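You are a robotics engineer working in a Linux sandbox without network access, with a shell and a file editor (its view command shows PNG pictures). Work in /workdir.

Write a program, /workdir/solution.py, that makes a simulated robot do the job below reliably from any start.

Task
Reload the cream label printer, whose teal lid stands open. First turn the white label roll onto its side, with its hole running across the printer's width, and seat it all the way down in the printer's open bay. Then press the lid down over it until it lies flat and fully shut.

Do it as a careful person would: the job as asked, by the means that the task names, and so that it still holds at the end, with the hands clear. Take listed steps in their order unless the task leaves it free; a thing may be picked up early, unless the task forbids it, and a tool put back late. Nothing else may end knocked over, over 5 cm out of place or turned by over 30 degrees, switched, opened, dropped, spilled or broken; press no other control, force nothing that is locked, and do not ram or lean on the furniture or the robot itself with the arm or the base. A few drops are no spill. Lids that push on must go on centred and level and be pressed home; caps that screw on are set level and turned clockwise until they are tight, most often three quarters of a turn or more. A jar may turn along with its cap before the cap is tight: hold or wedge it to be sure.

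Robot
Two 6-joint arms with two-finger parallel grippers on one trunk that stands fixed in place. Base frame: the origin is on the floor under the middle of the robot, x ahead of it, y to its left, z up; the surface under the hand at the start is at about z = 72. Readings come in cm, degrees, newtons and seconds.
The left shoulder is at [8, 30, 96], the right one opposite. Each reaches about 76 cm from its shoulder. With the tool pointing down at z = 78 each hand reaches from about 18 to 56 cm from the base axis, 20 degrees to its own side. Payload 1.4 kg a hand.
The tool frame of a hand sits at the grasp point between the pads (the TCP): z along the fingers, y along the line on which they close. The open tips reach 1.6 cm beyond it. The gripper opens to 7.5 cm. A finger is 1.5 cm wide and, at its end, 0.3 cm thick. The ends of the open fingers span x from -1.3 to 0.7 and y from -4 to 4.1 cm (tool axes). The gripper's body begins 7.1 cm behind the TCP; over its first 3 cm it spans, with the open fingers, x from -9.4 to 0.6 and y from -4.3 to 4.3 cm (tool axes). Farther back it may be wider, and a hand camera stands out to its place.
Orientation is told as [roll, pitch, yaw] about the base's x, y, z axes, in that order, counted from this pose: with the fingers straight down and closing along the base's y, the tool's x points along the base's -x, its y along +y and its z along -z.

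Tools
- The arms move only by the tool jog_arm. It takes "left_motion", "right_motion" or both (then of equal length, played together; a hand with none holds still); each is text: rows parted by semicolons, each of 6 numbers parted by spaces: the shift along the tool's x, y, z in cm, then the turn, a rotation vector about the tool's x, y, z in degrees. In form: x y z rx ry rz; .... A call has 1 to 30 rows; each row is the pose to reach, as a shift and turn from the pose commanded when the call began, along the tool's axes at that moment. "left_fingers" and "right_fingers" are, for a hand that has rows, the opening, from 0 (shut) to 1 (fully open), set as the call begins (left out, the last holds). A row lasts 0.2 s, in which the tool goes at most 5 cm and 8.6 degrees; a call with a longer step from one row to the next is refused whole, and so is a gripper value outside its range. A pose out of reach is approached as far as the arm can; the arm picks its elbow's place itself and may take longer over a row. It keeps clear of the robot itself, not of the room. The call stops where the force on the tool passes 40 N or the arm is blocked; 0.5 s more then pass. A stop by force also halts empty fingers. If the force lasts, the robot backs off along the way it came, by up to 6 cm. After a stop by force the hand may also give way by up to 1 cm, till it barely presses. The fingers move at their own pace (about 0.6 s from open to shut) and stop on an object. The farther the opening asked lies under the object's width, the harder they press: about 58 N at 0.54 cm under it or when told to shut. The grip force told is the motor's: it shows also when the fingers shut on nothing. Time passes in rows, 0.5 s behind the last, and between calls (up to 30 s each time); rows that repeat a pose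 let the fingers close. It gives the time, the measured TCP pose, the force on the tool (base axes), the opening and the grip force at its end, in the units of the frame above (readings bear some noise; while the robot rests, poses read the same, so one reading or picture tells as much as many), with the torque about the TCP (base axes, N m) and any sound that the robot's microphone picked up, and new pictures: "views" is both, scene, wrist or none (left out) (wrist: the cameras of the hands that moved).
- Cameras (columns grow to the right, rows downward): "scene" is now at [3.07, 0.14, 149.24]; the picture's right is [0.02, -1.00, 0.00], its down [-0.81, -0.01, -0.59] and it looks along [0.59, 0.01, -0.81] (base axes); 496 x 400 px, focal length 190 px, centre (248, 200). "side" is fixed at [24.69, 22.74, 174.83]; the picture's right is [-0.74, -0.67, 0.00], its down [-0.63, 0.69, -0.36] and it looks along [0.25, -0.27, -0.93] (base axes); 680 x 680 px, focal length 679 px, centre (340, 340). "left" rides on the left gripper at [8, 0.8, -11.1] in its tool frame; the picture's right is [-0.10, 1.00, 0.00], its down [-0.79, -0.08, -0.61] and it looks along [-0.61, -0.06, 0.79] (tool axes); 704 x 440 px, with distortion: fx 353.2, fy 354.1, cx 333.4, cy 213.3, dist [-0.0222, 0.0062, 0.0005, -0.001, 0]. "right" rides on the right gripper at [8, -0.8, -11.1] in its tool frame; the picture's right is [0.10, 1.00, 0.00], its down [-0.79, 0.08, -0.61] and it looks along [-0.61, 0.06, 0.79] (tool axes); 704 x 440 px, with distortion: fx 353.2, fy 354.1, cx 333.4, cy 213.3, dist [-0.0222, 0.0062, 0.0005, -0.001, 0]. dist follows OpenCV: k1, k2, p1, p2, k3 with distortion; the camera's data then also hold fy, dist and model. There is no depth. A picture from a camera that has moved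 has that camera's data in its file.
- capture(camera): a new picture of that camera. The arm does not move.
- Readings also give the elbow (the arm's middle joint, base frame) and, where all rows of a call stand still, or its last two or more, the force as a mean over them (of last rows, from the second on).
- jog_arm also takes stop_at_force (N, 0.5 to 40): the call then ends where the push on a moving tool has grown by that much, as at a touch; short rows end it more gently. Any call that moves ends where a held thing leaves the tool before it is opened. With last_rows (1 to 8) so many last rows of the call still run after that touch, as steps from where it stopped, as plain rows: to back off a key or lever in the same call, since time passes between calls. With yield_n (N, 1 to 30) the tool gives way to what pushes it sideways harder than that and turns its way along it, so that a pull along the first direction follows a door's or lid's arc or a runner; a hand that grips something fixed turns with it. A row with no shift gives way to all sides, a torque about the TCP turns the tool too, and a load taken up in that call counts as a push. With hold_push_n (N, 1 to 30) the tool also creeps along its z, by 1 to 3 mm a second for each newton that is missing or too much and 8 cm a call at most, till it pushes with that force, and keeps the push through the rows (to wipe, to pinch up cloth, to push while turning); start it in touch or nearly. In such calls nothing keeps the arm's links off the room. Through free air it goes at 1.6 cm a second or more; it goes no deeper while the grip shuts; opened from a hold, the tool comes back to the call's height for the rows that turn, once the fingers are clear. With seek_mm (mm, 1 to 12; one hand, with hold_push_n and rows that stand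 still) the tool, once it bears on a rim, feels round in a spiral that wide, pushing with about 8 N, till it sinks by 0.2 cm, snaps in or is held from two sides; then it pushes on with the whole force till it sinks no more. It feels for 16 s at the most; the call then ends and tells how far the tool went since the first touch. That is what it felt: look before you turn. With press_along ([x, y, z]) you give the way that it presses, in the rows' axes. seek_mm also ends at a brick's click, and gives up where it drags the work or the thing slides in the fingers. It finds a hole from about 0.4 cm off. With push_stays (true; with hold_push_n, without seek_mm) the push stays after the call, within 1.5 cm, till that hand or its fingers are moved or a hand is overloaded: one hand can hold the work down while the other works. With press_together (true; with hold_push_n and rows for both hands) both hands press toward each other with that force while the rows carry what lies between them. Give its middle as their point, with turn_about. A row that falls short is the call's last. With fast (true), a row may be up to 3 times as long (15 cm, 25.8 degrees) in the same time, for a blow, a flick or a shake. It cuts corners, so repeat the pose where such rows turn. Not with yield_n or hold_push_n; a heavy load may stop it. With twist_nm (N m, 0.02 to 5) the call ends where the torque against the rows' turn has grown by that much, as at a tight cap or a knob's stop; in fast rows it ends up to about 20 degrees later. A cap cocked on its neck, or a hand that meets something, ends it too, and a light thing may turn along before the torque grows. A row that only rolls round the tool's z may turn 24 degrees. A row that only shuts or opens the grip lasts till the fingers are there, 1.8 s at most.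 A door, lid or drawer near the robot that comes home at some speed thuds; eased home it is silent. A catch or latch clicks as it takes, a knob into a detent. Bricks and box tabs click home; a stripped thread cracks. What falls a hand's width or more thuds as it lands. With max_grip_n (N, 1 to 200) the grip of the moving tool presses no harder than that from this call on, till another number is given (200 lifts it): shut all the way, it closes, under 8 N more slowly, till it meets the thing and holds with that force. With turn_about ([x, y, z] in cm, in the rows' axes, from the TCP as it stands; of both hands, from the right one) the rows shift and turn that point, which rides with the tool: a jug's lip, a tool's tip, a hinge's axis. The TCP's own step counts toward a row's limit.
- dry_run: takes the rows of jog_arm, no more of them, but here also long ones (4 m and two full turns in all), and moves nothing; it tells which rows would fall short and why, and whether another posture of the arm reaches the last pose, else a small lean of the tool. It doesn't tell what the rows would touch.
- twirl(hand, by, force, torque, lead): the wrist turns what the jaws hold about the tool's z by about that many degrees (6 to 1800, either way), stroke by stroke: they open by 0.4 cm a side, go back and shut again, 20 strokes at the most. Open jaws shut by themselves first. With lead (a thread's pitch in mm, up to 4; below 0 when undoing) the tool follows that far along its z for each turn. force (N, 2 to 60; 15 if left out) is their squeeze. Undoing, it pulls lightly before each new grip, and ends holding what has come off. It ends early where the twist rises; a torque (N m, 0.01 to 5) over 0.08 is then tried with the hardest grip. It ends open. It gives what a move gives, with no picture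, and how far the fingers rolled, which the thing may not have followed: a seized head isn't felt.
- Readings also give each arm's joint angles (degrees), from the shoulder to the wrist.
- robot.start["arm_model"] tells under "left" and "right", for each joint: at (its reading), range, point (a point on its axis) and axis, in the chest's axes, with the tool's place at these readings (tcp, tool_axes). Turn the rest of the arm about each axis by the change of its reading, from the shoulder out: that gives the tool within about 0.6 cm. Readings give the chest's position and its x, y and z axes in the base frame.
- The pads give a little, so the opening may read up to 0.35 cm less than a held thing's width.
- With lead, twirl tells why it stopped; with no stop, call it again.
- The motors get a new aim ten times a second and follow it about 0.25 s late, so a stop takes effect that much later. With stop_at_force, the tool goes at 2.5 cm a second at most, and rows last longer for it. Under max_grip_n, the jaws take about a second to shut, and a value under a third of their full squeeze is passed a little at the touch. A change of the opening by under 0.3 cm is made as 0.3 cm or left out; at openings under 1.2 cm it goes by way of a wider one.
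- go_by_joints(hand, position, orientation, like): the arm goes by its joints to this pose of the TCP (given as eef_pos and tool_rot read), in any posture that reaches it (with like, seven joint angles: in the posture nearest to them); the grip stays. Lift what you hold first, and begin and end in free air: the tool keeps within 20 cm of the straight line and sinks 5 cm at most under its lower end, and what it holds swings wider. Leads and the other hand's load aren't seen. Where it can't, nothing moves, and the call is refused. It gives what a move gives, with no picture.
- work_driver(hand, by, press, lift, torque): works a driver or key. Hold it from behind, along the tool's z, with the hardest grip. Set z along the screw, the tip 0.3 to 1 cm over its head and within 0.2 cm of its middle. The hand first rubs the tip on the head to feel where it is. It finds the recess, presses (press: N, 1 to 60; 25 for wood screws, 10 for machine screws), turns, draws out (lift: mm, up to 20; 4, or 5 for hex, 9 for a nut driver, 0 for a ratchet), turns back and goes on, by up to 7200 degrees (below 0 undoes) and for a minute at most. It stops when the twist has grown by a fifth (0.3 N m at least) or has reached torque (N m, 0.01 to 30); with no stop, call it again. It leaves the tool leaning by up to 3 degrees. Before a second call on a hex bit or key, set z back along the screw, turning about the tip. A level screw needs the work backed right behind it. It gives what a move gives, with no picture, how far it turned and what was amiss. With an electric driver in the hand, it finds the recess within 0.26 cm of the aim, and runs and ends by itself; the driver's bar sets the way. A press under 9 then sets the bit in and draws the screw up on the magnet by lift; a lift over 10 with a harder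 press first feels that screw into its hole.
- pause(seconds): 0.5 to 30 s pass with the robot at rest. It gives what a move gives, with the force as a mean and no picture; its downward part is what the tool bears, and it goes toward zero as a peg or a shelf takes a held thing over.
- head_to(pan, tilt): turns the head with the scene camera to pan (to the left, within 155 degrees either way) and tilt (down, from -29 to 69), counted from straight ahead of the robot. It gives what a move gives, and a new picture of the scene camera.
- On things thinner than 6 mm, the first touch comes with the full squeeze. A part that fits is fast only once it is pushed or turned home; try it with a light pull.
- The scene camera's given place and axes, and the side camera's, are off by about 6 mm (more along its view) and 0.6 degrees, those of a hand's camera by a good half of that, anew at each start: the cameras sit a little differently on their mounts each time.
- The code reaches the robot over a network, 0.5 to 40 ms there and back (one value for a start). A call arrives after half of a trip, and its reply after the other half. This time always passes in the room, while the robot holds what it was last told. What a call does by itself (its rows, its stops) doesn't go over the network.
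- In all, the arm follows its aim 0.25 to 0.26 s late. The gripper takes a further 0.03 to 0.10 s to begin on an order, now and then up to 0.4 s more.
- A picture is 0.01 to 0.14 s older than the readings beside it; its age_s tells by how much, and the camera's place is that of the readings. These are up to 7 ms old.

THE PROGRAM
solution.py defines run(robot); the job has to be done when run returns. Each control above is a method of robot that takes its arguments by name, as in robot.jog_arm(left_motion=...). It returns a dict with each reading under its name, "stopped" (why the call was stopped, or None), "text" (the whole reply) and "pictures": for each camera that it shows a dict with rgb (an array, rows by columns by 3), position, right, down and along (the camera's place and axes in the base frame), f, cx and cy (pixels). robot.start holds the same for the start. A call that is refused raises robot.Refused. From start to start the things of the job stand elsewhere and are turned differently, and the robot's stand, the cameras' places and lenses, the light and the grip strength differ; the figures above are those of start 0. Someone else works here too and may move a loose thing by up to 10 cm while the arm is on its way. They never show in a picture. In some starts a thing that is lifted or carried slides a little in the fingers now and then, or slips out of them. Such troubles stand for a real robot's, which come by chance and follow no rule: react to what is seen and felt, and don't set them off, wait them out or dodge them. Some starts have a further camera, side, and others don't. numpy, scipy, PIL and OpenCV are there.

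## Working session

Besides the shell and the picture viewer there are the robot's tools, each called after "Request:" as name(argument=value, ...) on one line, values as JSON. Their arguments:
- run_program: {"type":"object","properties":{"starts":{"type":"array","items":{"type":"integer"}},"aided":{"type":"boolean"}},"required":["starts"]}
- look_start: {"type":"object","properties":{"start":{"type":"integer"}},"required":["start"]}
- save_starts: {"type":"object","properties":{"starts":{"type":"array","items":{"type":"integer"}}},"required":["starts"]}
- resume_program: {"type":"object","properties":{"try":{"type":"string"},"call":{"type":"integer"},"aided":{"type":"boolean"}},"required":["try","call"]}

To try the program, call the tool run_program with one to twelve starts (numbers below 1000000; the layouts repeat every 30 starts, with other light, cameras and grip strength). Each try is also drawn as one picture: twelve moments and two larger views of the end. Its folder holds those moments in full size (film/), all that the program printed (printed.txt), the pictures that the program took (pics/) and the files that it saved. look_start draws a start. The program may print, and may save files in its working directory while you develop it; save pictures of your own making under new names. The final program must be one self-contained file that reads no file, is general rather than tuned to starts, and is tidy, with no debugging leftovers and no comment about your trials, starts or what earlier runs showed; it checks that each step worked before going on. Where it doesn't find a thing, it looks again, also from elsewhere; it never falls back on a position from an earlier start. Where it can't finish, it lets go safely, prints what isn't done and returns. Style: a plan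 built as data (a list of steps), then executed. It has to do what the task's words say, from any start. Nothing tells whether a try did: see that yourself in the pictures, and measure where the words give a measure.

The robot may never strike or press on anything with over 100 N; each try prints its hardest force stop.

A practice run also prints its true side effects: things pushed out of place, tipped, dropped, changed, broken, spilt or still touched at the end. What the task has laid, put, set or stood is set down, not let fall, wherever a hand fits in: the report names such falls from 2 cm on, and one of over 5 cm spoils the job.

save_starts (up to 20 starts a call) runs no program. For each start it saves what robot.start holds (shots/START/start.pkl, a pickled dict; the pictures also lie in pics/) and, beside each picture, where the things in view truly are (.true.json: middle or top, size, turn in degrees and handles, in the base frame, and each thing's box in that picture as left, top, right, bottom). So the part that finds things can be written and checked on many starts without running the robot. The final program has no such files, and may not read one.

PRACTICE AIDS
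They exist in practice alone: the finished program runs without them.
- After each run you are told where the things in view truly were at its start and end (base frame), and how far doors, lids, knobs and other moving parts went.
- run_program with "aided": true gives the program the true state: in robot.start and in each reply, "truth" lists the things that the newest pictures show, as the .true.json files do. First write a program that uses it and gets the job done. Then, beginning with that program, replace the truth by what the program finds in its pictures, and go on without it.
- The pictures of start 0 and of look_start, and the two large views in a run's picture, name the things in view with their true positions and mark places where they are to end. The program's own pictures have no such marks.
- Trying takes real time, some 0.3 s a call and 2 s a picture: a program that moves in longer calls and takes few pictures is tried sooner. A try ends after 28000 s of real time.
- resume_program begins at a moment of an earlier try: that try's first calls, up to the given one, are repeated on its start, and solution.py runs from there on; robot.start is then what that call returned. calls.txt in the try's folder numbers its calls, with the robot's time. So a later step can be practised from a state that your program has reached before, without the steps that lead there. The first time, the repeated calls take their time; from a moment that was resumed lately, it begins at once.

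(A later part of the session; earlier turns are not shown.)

```bash
cd /workdir && wc -l src/*.py && cat src/a_head.py src/b_view.py src/c_shapes.py
```

```text
   98 src/a_head.py
  130 src/b_view.py
  107 src/c_shapes.py
  149 src/d_find.py
   51 src/e_chain.py
  151 src/f_arm.py
  341 src/g_job.py
   55 src/h_plan.py
 1082 total
"""Reload the label printer: lay the roll on its side, seat it in the bay, press the lid shut.

The roll is wider than the grippers open, so the right hand takes it by its wall (one finger in
the core) and lays it down. The left hand then takes it by its two end faces, lowers it into the
bay and shuts the lid. Things are found by fitting their known shapes to edges in the pictures.
Units: cm, degrees, newtons. Poses are 4 x 4 matrices in the base frame.
"""
from collections import namedtuple
from contextlib import suppress

import cv2
import numpy as np
from scipy.spatial.transform import Rotation

TABLE_Z = 72.0
ROLL_RADIUS, ROLL_LENGTH, CORE_RADIUS, HOLE_RADIUS = 4.0, 7.2, 1.42, 1.25

# The printer's frame: origin on the table under its middle, x toward its back, z up.
DECK_Z, DECK_FRONT, DECK_BACK, DECK_SIDE = 8.5, -10.0, 13.0, 7.5
BAY_FRONT, BAY_BACK, BAY_SIDE, BAY_FLOOR = 0.5, 10.5, 4.0, 1.2
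BUTTON = np.array([-6.2, -4.2, 9.7])
HINGE = np.array([13.2, 0.0, 8.6])
LID_START, LID_LENGTH, LID_DEPTH, LID_OPEN = 0.5, 15.0, 3.0, 100.0
TAB_END, TAB_SIDE, TAB_Z = 17.0, 3.0, 2.1

FULL_OPENING = 7.5
TRAVEL_Z = TABLE_Z + 17.0
FINGERTIP = np.array([0.5, 0.0, 1.6])  # the tips' lowest corner when the tool leans out, in the tool frame

X, Y, Z = np.eye(3)


# ---------------------------------------------------------------- geometry

def unit(v):
    return v / np.maximum(np.linalg.norm(v, axis=-1, keepdims=True), 1e-9)


def turn(vector):
    """Rotation matrix of a rotation vector in degrees."""
    return Rotation.from_rotvec(np.asarray(vector, float), degrees=True).as_matrix()


def turn_between(a, b):
    """Rotation vector (degrees, base axes) that takes the axes of pose a to those of pose b."""
    return Rotation.from_matrix(b[:3, :3] @ a[:3, :3].T).as_rotvec(degrees=True)


def frame(position, axes=np.eye(3)):
    pose = np.eye(4)
    pose[:3, :3], pose[:3, 3] = axes, position
    return pose


def place(pose, points):
    return np.asarray(points, float) @ pose[:3, :3].T + pose[:3, 3]


def relative(pose, points):
    """Base-frame points in the frame of the pose."""
    return (np.asarray(points, float) - pose[:3, 3]) @ pose[:3, :3]


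def shifted(pose, offset):
    return frame(pose[:3, 3] + offset, pose[:3, :3])


def nudged(pose, step):
    """The pose shifted by step[:3] and turned about its own origin by step[3:] (base axes)."""
    return frame(pose[:3, 3] + step[:3], turn(step[3:]) @ pose[:3, :3])


def difference(a, b):
    """The step by which nudged takes pose a to pose b."""
    return np.r_[b[:3, 3] - a[:3, 3], turn_between(a, b)]


def tool_axes(roll=0.0, pitch=0.0, yaw=0.0):
    """The tool's axes for an orientation as the robot tells it."""
    return Rotation.from_euler("xyz", [roll, pitch, yaw], degrees=True).as_matrix() @ np.diag([-1.0, 1, -1])


def tool_at(point, axes, own_point=FINGERTIP):
    """The tool pose that brings a point of the tool to a place."""
    return frame(point - axes @ own_point, axes)


def box(low, high):
    return np.array([[x, y, z] for x in (low[0], high[0]) for y in (low[1], high[1]) for z in (low[2], high[2])])


def heading(v):
    return np.degrees(np.arctan2(v[1], v[0]))


def angle_between(a, b):
    return np.degrees(np.arccos(np.clip(unit(a) @ unit(b), -1, 1)))


# ---------------------------------------------------------------- pictures and edge fitting

class View:
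    """One picture with its camera. Pixels marked in `blocked` are not used."""

    def __init__(self, picture, pose=None):
        self.rgb = cv2.GaussianBlur(picture["rgb"].astype(np.float32), (0, 0), 0.7)
        self.gray = self.rgb.mean(axis=2)
        self.pose = camera_pose(picture) if pose is None else pose
        self.focal = np.array([picture["f"], picture.get("fy", picture["f"])])
        self.centre = np.array([picture["cx"], picture["cy"]]) - 0.5
        self.dist = np.asarray(picture.get("dist", np.zeros(5)), float)
        self.blocked = np.zeros(self.gray.shape, np.uint8)

    @property
    def eye(self):
        return self.pose[:3, 3]

    def project(self, points):
        """Pixels of base-frame points; those behind or far beside the camera land off the picture."""
        local = relative(self.pose, points)
        depth = np.maximum(local[..., 2], 0.5)
        x, y = np.clip(local[..., 0] / depth, -2.5, 2.5), np.clip(local[..., 1] / depth, -2.5, 2.5)
        k1, k2, p1, p2, k3 = self.dist
        r2 = x * x + y * y
        radial = 1 + r2 * (k1 + r2 * (k2 + r2 * k3))
        bent = np.stack([x * radial + 2 * p1 * x * y + p2 * (r2 + 2 * x * x),
                         y * radial + 2 * p2 * x * y + p1 * (r2 + 2 * y * y)], axis=-1)
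        return bent * self.focal + self.centre

    def lookup(self, image, pixels):
        """Nearest pixel values, and whether each pixel is in the picture and not blocked."""
        rows, columns = self.gray.shape
        u, v = np.rint(pixels[..., 0]).astype(int), np.rint(pixels[..., 1]).astype(int)
        inside = (u >= 2) & (u < columns - 2) & (v >= 2) & (v < rows - 2)
        u, v = u * inside, v * inside
        return image[v, u], inside & (self.blocked[v, u] == 0)

    def block(self, points, margin=3):
        """Marks the convex body with these corners as standing in the way."""
        hull = cv2.convexHull(np.rint(self.project(points)).astype(np.int32))
        cv2.fillConvexPoly(self.blocked, hull, 1)
        cv2.polylines(self.blocked, [hull], True, 1, 2 * margin)


def camera_pose(picture):
    axes = np.column_stack([picture["right"], picture["down"], picture["along"]])
    return frame(picture["position"], Rotation.from_matrix(axes).as_matrix())


def edge(a, b, brighter=None, spacing=0.35):
    """Rows of (point, direction, brighter side) along a straight edge; no side if it isn't known."""
    a, b = np.asarray(a, float), np.asarray(b, float)
    count = max(2, int(np.linalg.norm(b - a) / spacing))
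    points = a + ((np.arange(count) + 0.5) / count)[:, None] * (b - a)
    side = np.zeros(3) if brighter is None else np.asarray(brighter, float)
    return np.hstack([points, np.tile(np.r_[unit(b - a), side], (count, 1))])


def arc(radius, z, angles, brighter=0):
    """The same along a circle about the z axis; brighter is +1 for outside and -1 for inside."""
    out = np.column_stack([np.cos(angles), np.sin(angles), 0 * angles])
    return np.hstack([radius * out + z * Z, np.cross(Z, out), brighter * out])


def projected_edges(view, pose, edges):
    """Points, pixels, picture normals and the expected sign of the slope along those normals."""
    points = place(pose, edges[:, :3])
    pixels = view.project(points)
    along = unit(view.project(points + 0.05 * edges[:, 3:6] @ pose[:3, :3].T) - pixels)
    normals = np.column_stack([-along[:, 1], along[:, 0]])
    toward = view.project(points + 0.05 * edges[:, 6:] @ pose[:3, :3].T) - pixels
    return points, pixels, normals, np.sign((toward * normals).sum(axis=1))


def edge_offsets(view, pixels, normals, signs, reach):
    """How far along each normal the best brightness step lies, and a weight (0 if there is none)."""
    steps = np.arange(-reach - 2, reach + 2.1, 0.5)
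    line = pixels[:, None] + steps[None, :, None] * normals[:, None]
    along = np.column_stack([normals[:, 1], -normals[:, 0]])[:, None]
    profile = 0
    for aside in (-1.5, 0, 1.5):
        grid = (line + aside * along).astype(np.float32)
        profile = profile + cv2.remap(view.gray, grid[..., 0], grid[..., 1], cv2.INTER_LINEAR) / 3
    usable = view.lookup(view.gray, line)[1]
    slope = (profile[:, 4:] - profile[:, :-4]) / 2
    slope = np.where(signs[:, None] == 0, np.abs(slope), slope * signs[:, None])
    left, middle, right = slope[:, :-2], slope[:, 1:-1], slope[:, 2:]
    peak = (middle > left) & (middle >= right) & (middle > 1.2) & usable[:, :-6] & usable[:, 6:]
    steps = steps[3:-3]
    merit = np.where(peak, np.sqrt(np.abs(middle)) * np.exp(-0.5 * (steps / reach) ** 2), 0)
    rows, best = np.arange(len(pixels)), merit.argmax(axis=1)
    left, middle, right = left[rows, best], middle[rows, best], right[rows, best]
    fine = 0.25 * (right - left) / np.maximum(2 * middle - left - right, 1e-3)
    weight = np.where(peak[rows, best], np.minimum(middle / 6, 1), 0)
    return steps[best] + np.clip(fine, -0.25, 0.25), weight


def fit_edges(view, outline, pose, slack, reaches=(8, 5, 3, 2, 2), expected=None):
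    """Aligns a shape with the picture.

    outline(eye) gives the shape's edges as seen from a point in its own frame; slack tells how
    far (cm, degrees; base axes) the pose may lie from the expected one. Returns the pose, the
    share of the edge points in view that lie on an edge of the picture, and their number.
    """
    expected = pose if expected is None else expected
    stiffness = 1 / np.asarray(slack, float) ** 2
    share, seen = 0.0, 0
    for reach in reaches:
        edges = outline(relative(pose, view.eye))
        points, pixels, normals, signs = projected_edges(view, pose, edges)
        keep = view.lookup(view.gray, pixels)[1]
        seen = int(keep.sum())
        if seen < 8:
            return pose, 0.0, seen
        points, pixels, normals, signs = points[keep], pixels[keep], normals[keep], signs[keep]
        offsets, weights = edge_offsets(view, pixels, normals, signs, reach)
        slide = np.column_stack([((view.project(points + 0.01 * axis) - pixels) * normals).sum(axis=1)
                                 for axis in (X, Y, Z)]) / 0.01
        jacobian = np.hstack([slide, np.radians(np.cross(points - pose[:3, 3], slide))])
        pull, step = difference(pose, expected), np.zeros(6)
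        for scale in np.geomspace(reach, max(0.5, reach / 5), 5):
            w = weights / (1 + ((offsets - jacobian @ step) / scale) ** 2) ** 2
            step = np.linalg.solve((jacobian.T * w) @ jacobian + np.diag(stiffness),
                                   (jacobian.T * w) @ offsets + stiffness * pull)
        pose = nudged(pose, step)
        share = float(np.mean((weights > 0.25) & (np.abs(offsets - jacobian @ step) < 1.0)))
    return pose, share, seen


# ---------------------------------------------------------------- shapes

def finger_edges(opening):
    """The outline of both fingers as the hand's camera sees it, in the tool frame."""
    edges = []
    for side in (-1, 1):
        def corner(x, out, z):
            return [x, side * (opening / 2 + out), z]
        back = [corner(0.5, 0.33, 1.55), corner(0.5, 0.77, -1.05), corner(0.5, 2.0, -4.0)]
        pad = [corner(0.4, 0, 1.42), corner(-0.55, 0, 1.42), corner(-1.72, 0, 0), corner(-3.3, 0, -2.45)]
        edges += [edge(a, b, side * Y, 0.15) for a, b in zip(back, back[1:])]
        edges += [edge(a, b, -side * Y, 0.15) for a, b in zip(pad, pad[1:])]
        edges.append(edge(corner(0.5, 0.05, 1.52), corner(0.5, 0.25, 1.6), Z, 0.06))
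    return np.vstack(edges)


def gripper_bodies(opening):
    """Convex parts that cover the fingers and the gripper's body, in the tool frame."""
    bodies = [[[x, y, z] for x in (-9.4, 0.7) for y in (-6.5, 6.5) for z in (-6.1, -8)]]
    levels = [(1.6, -0.6, 0.33), (-1.05, -2.5, 0.8), (-6.2, -5.9, 3.0)]  # z, far edge, thickness
    for side in (-1, 1):
        for pair in zip(levels, levels[1:]):
            bodies.append([[x, side * (opening / 2 + out), z]
                           for z, far, thick in pair for x in (0.55, far) for out in (0, thick)])
    return bodies


def roll_edges(eye, count=72):
    """The roll's visible edges; its frame has the origin in its middle and z along its hole."""
    half, bearing = ROLL_LENGTH / 2, np.arctan2(eye[1], eye[0])
    limb = np.arccos(min(ROLL_RADIUS / np.hypot(eye[0], eye[1]), 1))
    around = np.linspace(-np.pi, np.pi, count, endpoint=False)
    edges = []
    for end in (-1, 1):
        face_shows = end * eye[2] > half
        angles = around if face_shows else around[np.abs(around) < limb]
        edges.append(arc(ROLL_RADIUS, end * half, bearing + angles))
        if end * eye[2] - half > 0.3 * np.linalg.norm(eye):
            edges.append(arc(CORE_RADIUS, end * half, around[::2], brighter=1))
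    for angle in (bearing - limb, bearing + limb):
        out = ROLL_RADIUS * np.array([np.cos(angle), np.sin(angle), 0])
        edges.append(edge(out - half * Z, out + half * Z, spacing=2 * np.pi * ROLL_RADIUS / count))
    return np.vstack(edges)


def roll_body(count=24):
    around = np.linspace(0, 2 * np.pi, count, endpoint=False)
    return np.vstack([arc(ROLL_RADIUS, z, around)[:, :3] for z in (-ROLL_LENGTH / 2, ROLL_LENGTH / 2)])


def lid_frame(angle):
    """The lid in the printer's frame: x from its hinge to its free edge, z out of its top."""
    return frame(HINGE, turn(angle * Y) @ np.diag([-1.0, -1, 1]))


def moved_edges(pose, edges):
    axes = pose[:3, :3].T
    return np.hstack([place(pose, edges[:, :3]), edges[:, 3:6] @ axes, edges[:, 6:] @ axes])


def deck_edges():
    """Edges of the printer's front deck, which the lid never covers."""
    z, back = DECK_Z, -2.5
    edges = [edge([DECK_FRONT, -DECK_SIDE, z], [DECK_FRONT, DECK_SIDE, z], X)]
    edges += [edge([DECK_FRONT, s * DECK_SIDE, z], [back, s * DECK_SIDE, z], -s * Y) for s in (-1, 1)]
    display = [[-7.4, -0.9, z], [-5.0, -0.9, z], [-5.0, 6.1, z], [-7.4, 6.1, z]]
    edges += [edge(display[i], display[(i + 1) % 4], out) for i, out in enumerate((-Y, X, Y, -X))]
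    return np.vstack(edges)


def printer_edges(eye):
    """The visible edges of the printer with its lid open."""
    z = DECK_Z
    edges = [deck_edges(), edge([BAY_FRONT, -BAY_SIDE, z], [BAY_FRONT, BAY_SIDE, z], -X),
             edge([BAY_BACK, -BAY_SIDE, z], [BAY_BACK, BAY_SIDE, z], X),
             edge([DECK_BACK, -DECK_SIDE, z], [DECK_BACK, DECK_SIDE, z], -X)]
    for s in (-1, 1):
        edges.append(edge([-2.5, s * DECK_SIDE, z], [DECK_BACK, s * DECK_SIDE, z], -s * Y))
        edges.append(edge([BAY_FRONT, s * BAY_SIDE, z], [BAY_BACK, s * BAY_SIDE, z], s * Y))
    rim = [edge([LID_START, -DECK_SIDE, 0], [LID_START, DECK_SIDE, 0], -X)]
    rim += [edge([LID_START, s * DECK_SIDE, 0], [LID_LENGTH, s * DECK_SIDE, 0], s * Y)
            for s in (-1, 1) if -s * eye[1] < DECK_SIDE]
    rim += [edge([LID_LENGTH + 0.8, s * TAB_SIDE, TAB_Z], [TAB_END, s * TAB_SIDE, TAB_Z], s * Y, 0.15)
            for s in (-1, 1)]
    return np.vstack(edges + [moved_edges(lid_frame(LID_OPEN), np.vstack(rim))])


def shut_printer_edges(angle):
    """The outline of the printer from the front, with its lid shut or ajar by a small angle."""
    front, top = LID_LENGTH, LID_DEPTH
    lid = [edge([front, -DECK_SIDE, top], [front, DECK_SIDE, top], -X, 0.2)]
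    for s in (-1, 1):
        lid.append(edge([front, s * (TAB_SIDE + 1), 0], [front, s * DECK_SIDE, 0], -Z, 0.1))
        lid.append(edge([LID_START, s * DECK_SIDE, top], [front, s * DECK_SIDE, top]))
    edges = np.vstack([deck_edges(), moved_edges(lid_frame(angle), np.vstack(lid))])
    return lambda eye: edges


def seated_roll_edges(printer, roll):
    """The outline of a roll in the bay, without the parts that the deck hides."""
    def outline(eye):
        edges = roll_edges(eye, 144)
        points, seen_from = relative(printer, place(roll, edges[:, :3])), relative(printer, place(roll, eye))
        rise = np.maximum(DECK_Z - points[:, 2], 0) / (seen_from[2] - points[:, 2])
        return edges[points[:, 0] + rise * (seen_from[0] - points[:, 0]) > BAY_FRONT + 0.5]
    return outline
```

```bash
cd /workdir && cat src/d_find.py src/e_chain.py src/f_arm.py
```

```text
# ---------------------------------------------------------------- finding things

def slope_field(view, distance):
    """Brightness slopes, squashed to below 1 and blurred to a third of a cm at that distance."""
    sigma = max(0.33 * view.focal[0] / distance, 0.8)
    smooth = cv2.GaussianBlur(np.log(view.gray + 30), (0, 0), sigma)
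    slopes = np.dstack(np.gradient(smooth)[::-1]) * sigma
    return slopes / (np.linalg.norm(slopes, axis=2, keepdims=True) + 0.025)


def edge_match(view, slopes, pose, edges, offsets):
    """How well the edges lie on those of the picture, for each shift of the pose (0 to 1)."""
    points, _, normals, signs = projected_edges(view, pose, edges)
    found, usable = view.lookup(slopes, view.project(points + offsets[:, None]))
    across = (found * normals).sum(axis=2)
    along = np.abs(found[..., 0] * normals[:, 1] - found[..., 1] * normals[:, 0])
    match = np.clip(np.where(signs == 0, np.abs(across), across * signs) - along, 0, 1)
    return np.where(usable, match, 0.2).mean(axis=1)


def grid(half_x, half_y, step):
    xs, ys = (np.arange(-(half // step), half // step + 1) * step for half in (half_x, half_y))
    return np.array([[x, y, 0.0] for x in xs for y in ys])


def locate(view, outline, guess, spread, slack):
    """Looks for a shape up to `spread` cm across the line of sight from a guess, and fits it.

    Returns its pose and the share of its edges in view that the picture bears out.
    """
    sight = guess[:3, 3] - view.eye
    across = unit(np.cross(view.pose[:3, 1], sight))
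    offsets = grid(spread, spread, 0.3) @ np.array([across, np.cross(unit(sight), across), unit(sight)])
    slopes, starts = slope_field(view, np.linalg.norm(sight)), [guess]
    for spin, nod, _ in grid(1, 1, 1) * 0.7 * slack[5]:
        pose = nudged(guess, np.r_[0, 0, 0, spin * unit(sight) + nod * across])
        match = edge_match(view, slopes, pose, outline(relative(pose, view.eye)), offsets)
        starts.append(shifted(pose, offsets[match.argmax()]))
    fits = [fit_edges(view, outline, pose, slack, (12, 8, 5, 3, 2, 2), expected=guess) for pose in starts]

    def merit(fit):
        surprise = np.sum((difference(guess, fit[0]) / slack) ** 2)
        return fit[1] ** 2 * np.sqrt(fit[2]) / (1 + 0.02 * surprise)

    pose, share, seen = max(fits, key=merit)
    return pose, share if seen >= 35 else 0.0


def on_plane(view, pixel, z):
    ray = view.pose[:3, :3] @ np.r_[(np.asarray(pixel) - view.centre) / view.focal, 1]
    return view.eye + ray * (z - view.eye[2]) / min(ray[2], -0.05)


def find_printer(view):
    """Tries each green spot as the print button. Returns the printer's pose or None."""
    red, green, blue = np.moveaxis(view.rgb, 2, 0)
    spots = (green - np.maximum(red, blue) > 0.15 * green + 4) & (view.blocked == 0)
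    _, _, stats, middles = cv2.connectedComponentsWithStats(spots.astype(np.uint8))
    best, best_match, slopes = None, 0.38, None
    for area, middle in zip(stats[1:, cv2.CC_STAT_AREA], middles[1:]):
        button = on_plane(view, middle, TABLE_Z + BUTTON[2])
        distance = np.linalg.norm(button - view.eye)
        size = np.sqrt(area) * distance / view.focal[0]
        if not (0.8 < size < 3.5 and 15 < button[0] < 70 and abs(button[1]) < 50):
            continue
        slopes = slope_field(view, distance) if slopes is None else slopes
        for yaw in range(-60, 61, 3):
            axes = turn(yaw * Z)
            pose, offsets = frame(button - axes @ BUTTON, axes), grid(0.8, 0.8, 0.4)
            match = edge_match(view, slopes, pose, printer_edges(relative(pose, view.eye))[::2], offsets)
            if match.max() > best_match:
                best, best_match = shifted(pose, offsets[match.argmax()]), match.max()
    return best


def resting_roll(x, y, yaw=None):
    """The pose of a roll on the table: upright, or lying with its hole in that direction."""
    if yaw is None:
        return frame([x, y, TABLE_Z + ROLL_LENGTH / 2])
    return frame([x, y, TABLE_Z + ROLL_RADIUS], turn(yaw * Z) @ turn(90 * Y))


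def is_upright(roll):
    return abs(roll[2, 2]) > 0.7


def levelled(roll):
    """The roll's axes, turned the least so that it stands or lies level."""
    hole = roll[:3, 2]
    level = np.sign(hole[2]) * Z if is_upright(roll) else hole * [1, 1, 0]
    return turn(unit(np.cross(hole, level)) * angle_between(hole, level)) @ roll[:3, :3]


def roll_surface(roll, eye):
    """Points of the roll's paper that face both the light above and the eye."""
    around = np.linspace(0, 2 * np.pi, 18, endpoint=False)
    if is_upright(roll):
        top = np.sign(roll[2, 2]) * ROLL_LENGTH / 2
        return place(roll, np.vstack([arc(r, top, around[::2])[:, :3] for r in (2.3, 3.2)]))
    points = place(roll, np.vstack([arc(ROLL_RADIUS, z, around)[:, :3] for z in (-2.5, 0, 2.5)]))
    normals = unit(np.cross(np.cross(roll[:3, 2], points - roll[:3, 3]), roll[:3, 2]))
    return points[(normals[:, 2] > 0.45) & ((normals * unit(eye - points)).sum(axis=1) > 0.4)]


def paleness(view):
    """How much each pixel looks like white paper (0 to 1)."""
    tint = view.rgb / (view.gray[..., None] + 10)
    free = view.blocked == 0
    colour = np.linalg.norm(tint - np.median(tint[free], axis=0), axis=2)
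    light = view.gray / min(np.percentile(view.gray[free], 99), 235)
    return np.clip((light - 0.4) / 0.25, 0, 1) * np.clip((0.32 - colour) / 0.1, 0, 1)


def paper_match(view, pale, roll, offsets):
    """How pale the roll's surface is in the picture, for each shift of its pose."""
    found, usable = view.lookup(pale, view.project(roll_surface(roll, view.eye) + offsets[:, None]))
    return (found * usable).sum(axis=1) / np.maximum(usable.sum(axis=1), 0.6 * usable.shape[1] + 1)


def hole_match(view, roll, offsets):
    """How dark the hole of an upright roll is against its paper (0 to 1), for each shift of its pose."""
    paper = view.lookup(view.gray, view.project(roll_surface(roll, view.eye) + offsets[:, None]))[0]
    hole = view.lookup(view.gray, view.project(roll[:3, 3] + ROLL_LENGTH / 2 * Z + offsets))[0]
    return np.clip(1.5 - 2 * hole / (np.median(paper, axis=1) + 1), 0, 1)


def search_roll(view, middle, half_size, yaws=(None, *range(0, 180, 12))):
    """Places on the table round `middle` that look like the roll, as (match, pose), best first."""
    distance = np.linalg.norm(np.r_[middle[:2], TABLE_Z + ROLL_RADIUS] - view.eye)
    slopes, pale = slope_field(view, distance), paleness(view)
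    offsets, found = grid(3.1, 3.1, 0.5), []
    for tile in grid(half_size[0] + 3, half_size[1] + 3, 6.5):
        for yaw in yaws:
            roll = resting_roll(middle[0] + tile[0], middle[1] + tile[1], yaw)
            paper = paper_match(view, pale, roll, offsets)
            likely = paper > 0.7
            if likely.any():
                edges = roll_edges(relative(roll, view.eye), 36)
                match = edge_match(view, slopes, roll, edges, offsets[likely]) * paper[likely]
                if yaw is None:
                    match *= 0.7 + 0.8 * hole_match(view, roll, offsets[likely])
                found.append((match.max(), shifted(roll, offsets[likely][match.argmax()])))
    distinct = []
    for match, roll in sorted(found, key=lambda item: -item[0])[:60]:
        if all(np.linalg.norm(roll[:3, 3] - other[:3, 3]) > 3 for _, other in distinct):
            distinct.append((match, roll))
    return distinct


# ---------------------------------------------------------------- the arms

class Chain:
    """An arm's joints, built from the robot's own model of it."""

    def __init__(self, start, side):
        model = start["arm_model"][side]
        chest = frame(start["chest position"], np.transpose(start["chest axes"]))
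        ranges = np.array(model["range"])
        self.used = np.flatnonzero(ranges[:, 1] > ranges[:, 0])
        self.low, self.high = ranges[self.used].T
        self.zero = np.array(model["at"])[self.used]
        self.points = place(chest, model["point"])[self.used]
        self.axes = unit(np.array(model["axis"]) @ chest[:3, :3].T)[self.used]
        axes = Rotation.from_matrix(np.transpose(model["tool_axes"])).as_matrix()
        self.tool = chest @ frame(model["tcp"], axes)

    def forward(self, angles):
        """The tool's pose, its motion per radian of each joint, and the joints' places."""
        link, points, axes = np.eye(4), [], []
        turns = turn(self.axes * (angles - self.zero)[:, None])
        for point, axis, joint in zip(self.points, self.axes, turns):
            points.append(place(link, point))
            axes.append(link[:3, :3] @ axis)
            link = link @ frame(point - joint @ point, joint)
        tool = link @ self.tool
        return tool, np.vstack([np.cross(axes, tool[:3, 3] - points).T, np.transpose(axes)]), points

    def solve(self, pose, angles):
        """Joint angles near the given ones that reach the pose, or None."""
        weights = np.array([1, 1, 1, 15, 15, 15.0])
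        for _ in range(25):
            tool, jacobian, _ = self.forward(angles)
            error = difference(tool, pose) * np.r_[1, 1, 1, np.radians([1, 1, 1])] * weights
            if np.linalg.norm(error) < 0.05:
                return angles
            jacobian = jacobian * weights[:, None]
            step = np.degrees(np.linalg.solve(jacobian.T @ jacobian + 0.2 * np.eye(6), jacobian.T @ error))
            angles = np.clip(angles + step * min(1, 25 / np.abs(step).max()), self.low, self.high)
        return None

    def leeway(self, poses):
        """The least room (degrees) that the joints keep to their limits at these poses; -1 if out of reach."""
        angles, room = self.zero, 90.0
        for pose in poses:
            angles = self.solve(pose, angles)
            if angles is None:
                return -1.0
            room = min(room, (angles - self.low).min(), (self.high - angles).min())
        return room

class Setback(Exception):
    """A step did not work out; the message says what was seen or felt."""


def between(a, b, stride, sweep):
    """Evenly spaced poses from a (left out) to b, at most `stride` cm and `sweep` degrees apart."""
    step = difference(a, b)
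    count = max(1, int(np.ceil(max(np.linalg.norm(step[:3]) / stride, np.linalg.norm(step[3:]) / sweep))))
    return [nudged(a, step * k / count) for k in range(1, count + 1)]


class Arm:
    """One soft arm. `aim` is the pose commanded, `pose` the best guess of where the tool is."""

    def __init__(self, robot, readings, side):
        self.robot, self.readings, self.side = robot, readings, side
        self.chain = Chain(readings, side)
        self.shoulder = self.chain.points[0]
        self.twist = np.eye(3)  # how the true tool is turned against the one that is read
        self.aim, self.aim_is_exact = self.pose, False
        self.inward = -np.sign(self.shoulder[1])  # the sign of y that points to the other arm
        self.parked = frame([34, self.shoulder[1] - 6 * self.inward, TABLE_Z + 21], tool_axes())
        self.mount = np.linalg.inv(self.pose) @ camera_pose(readings["pictures"][side])
        self.calibrated = False
        self.calibrate(readings["pictures"][side])

    def reading(self, name):
        return self.readings[f"{self.side}_{name}"]

    @property
    def pose(self):
        return frame(self.reading("eef_pos"), tool_axes(*self.reading("tool_rot")) @ self.twist)

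    @property
    def opening(self):
        return self.reading("gripper_width")

    @property
    def holding(self):
        return self.opening > 2 and self.reading("finger_force") > 10

    def leeway(self, *poses):
        return self.chain.leeway([pose @ frame(np.zeros(3), self.twist.T) for pose in poses])

    def bodies(self):
        """Convex bodies that cover the arm as it stands."""
        joints = self.chain.forward(np.array(self.reading("joint angles"))[self.chain.used])[2]
        joints = joints[1:] + [place(self.pose, -8 * Z)]
        cube = box([-3.5] * 3, [3.5] * 3)
        return ([np.vstack([a + cube, b + cube]) for a, b in zip(joints, joints[1:])]
                + [place(self.pose, body) for body in gripper_bodies(self.opening)])

    def calibrate(self, picture):
        """Finds how the camera sits on the hand from where it shows the fingers."""
        view = View(picture, self.mount)
        fingers, share, _ = fit_edges(view, lambda eye: finger_edges(self.opening), np.eye(4),
                                      [0.3] * 6, (20, 14, 8, 5, 3, 2, 2))
        if share > 0.6:
            self.mount, self.calibrated = np.linalg.inv(fingers) @ self.mount, True

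    def look(self):
        picture = self.robot.capture(camera=self.side)["pictures"][self.side]
        if not self.calibrated:
            self.calibrate(picture)
        view = View(picture, self.pose @ self.mount)
        for body in gripper_bodies(self.opening):
            view.block(place(self.pose, body))
        return view

    def straighten(self, seen, axes):
        """Corrects the twist so that a thing seen has the given axes. Returns its corrected pose."""
        held = np.linalg.inv(self.pose) @ seen
        change = self.pose[:3, :3].T @ axes @ held[:3, :3].T
        if Rotation.from_matrix(self.twist @ change).magnitude() < np.radians(15):
            self.twist = self.twist @ change
            self.aim = self.aim @ frame(np.zeros(3), change)
        return frame(place(self.pose, held[:3, 3]), axes)

    def jog(self, aims, opening=None):
        """Commands these poses, one a row. Returns whether all were within reach."""
        untwist = frame(np.zeros(3), self.twist.T)
        options = {} if opening is None else {f"{self.side}_fingers": opening / FULL_OPENING}
        for first in range(0, len(aims), 30):
            batch = aims[first:first + 30]
            steps = [np.linalg.inv(self.aim @ untwist) @ aim @ untwist for aim in batch]
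            rows = [" ".join(f"{v:.3f}" for v in difference(np.eye(4), step)) for step in steps]
            reply = self.robot.jog_arm(**{f"{self.side}_motion": ";".join(rows)}, **options)
            self.readings.update(reply)
            self.aim = batch[-1]
            if reply["stopped"] or "out of reach" in reply["text"]:
                self.aim, self.aim_is_exact = self.pose, False
                if reply["stopped"]:
                    raise Setback(f"the {self.side} arm was stopped ({reply['stopped']})")
                return False
        return True

    def move(self, *poses, stride=3.0, opening=None):
        """Goes through the poses on straight lines, without making up for the arm's softness."""
        aims = [aim for a, b in zip((self.aim, *poses), poses) for aim in between(a, b, stride, 6)]
        if self.jog(aims + aims[-1:], opening):
            return
        if len(poses) > 1:
            nearest = np.argmin([np.linalg.norm(difference(self.pose, aim) * [3, 3, 3, 1, 1, 1]) for aim in poses[:-1]])
            self.move(*poses[nearest + 1:], stride=stride)
        elif np.linalg.norm(poses[0][:3, 3] - self.pose[:3, 3]) > 3:
            raise Setback(f"the {self.side} arm doesn't reach far enough")

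    def travel(self, goal, opening=None):
        """Takes the empty hand to a pose, keeping it well over the things on the table."""
        if self.aim[2, 3] < TRAVEL_Z - 2:
            self.move(shifted(self.aim, (TRAVEL_Z - self.aim[2, 3]) * Z))
        if not self.aim_is_exact:
            here = self.pose
            with suppress(self.robot.Refused):
                self.readings.update(self.robot.go_by_joints(
                    hand=self.side, position=self.reading("eef_pos"), orientation=self.reading("tool_rot"),
                    like=self.reading("joint angles")))
                self.aim, self.aim_is_exact = here, True
        self.move(shifted(goal, max(TRAVEL_Z - goal[2, 3], 0) * Z), goal, opening=opening)

    def grip(self, opening):
        self.jog([self.aim] * 4, opening)

    def settle(self, goal, slack=0.1, tries=5):
        """Corrects the aim until the tool is at the goal (in free air)."""
        for attempt in range(tries):
            error = difference(self.pose, goal)
            if np.all(np.abs(error[:3]) < slack) and np.linalg.norm(error[3:]) < 0.8:
                break
            self.move(nudged(self.aim, error * (1.0 if attempt == 0 else 0.8)), stride=1.5)

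    def lower(self, goal, stride, across=None, give=0.9):
        """Sinks to the goal in short strides, keeping in line with it (closely so along `across`).

        Ends early where something holds the tool up by `give` cm. Returns the height left.
        """
        free_lag, waited = self.pose[2, 3] - self.aim[2, 3] + 1.5, 0
        for _ in range(80):
            error = difference(self.pose, goal)
            if error[2] > -0.1 or self.pose[2, 3] - self.aim[2, 3] > free_lag + give:
                break
            step = 0.7 * error
            astray = across is not None and abs(error[:3] @ across) > 0.07 and waited < 4
            waited = waited + 1 if astray else 0
            step[2] = 0 if astray else max(error[2], -stride)
            height = self.pose[2, 3]
            self.move(nudged(self.aim, step), stride=1.0)
            if not astray and height - self.pose[2, 3] > -0.6 * step[2]:
                free_lag = self.pose[2, 3] - self.aim[2, 3]
        return self.pose[2, 3] - goal[2, 3]
```

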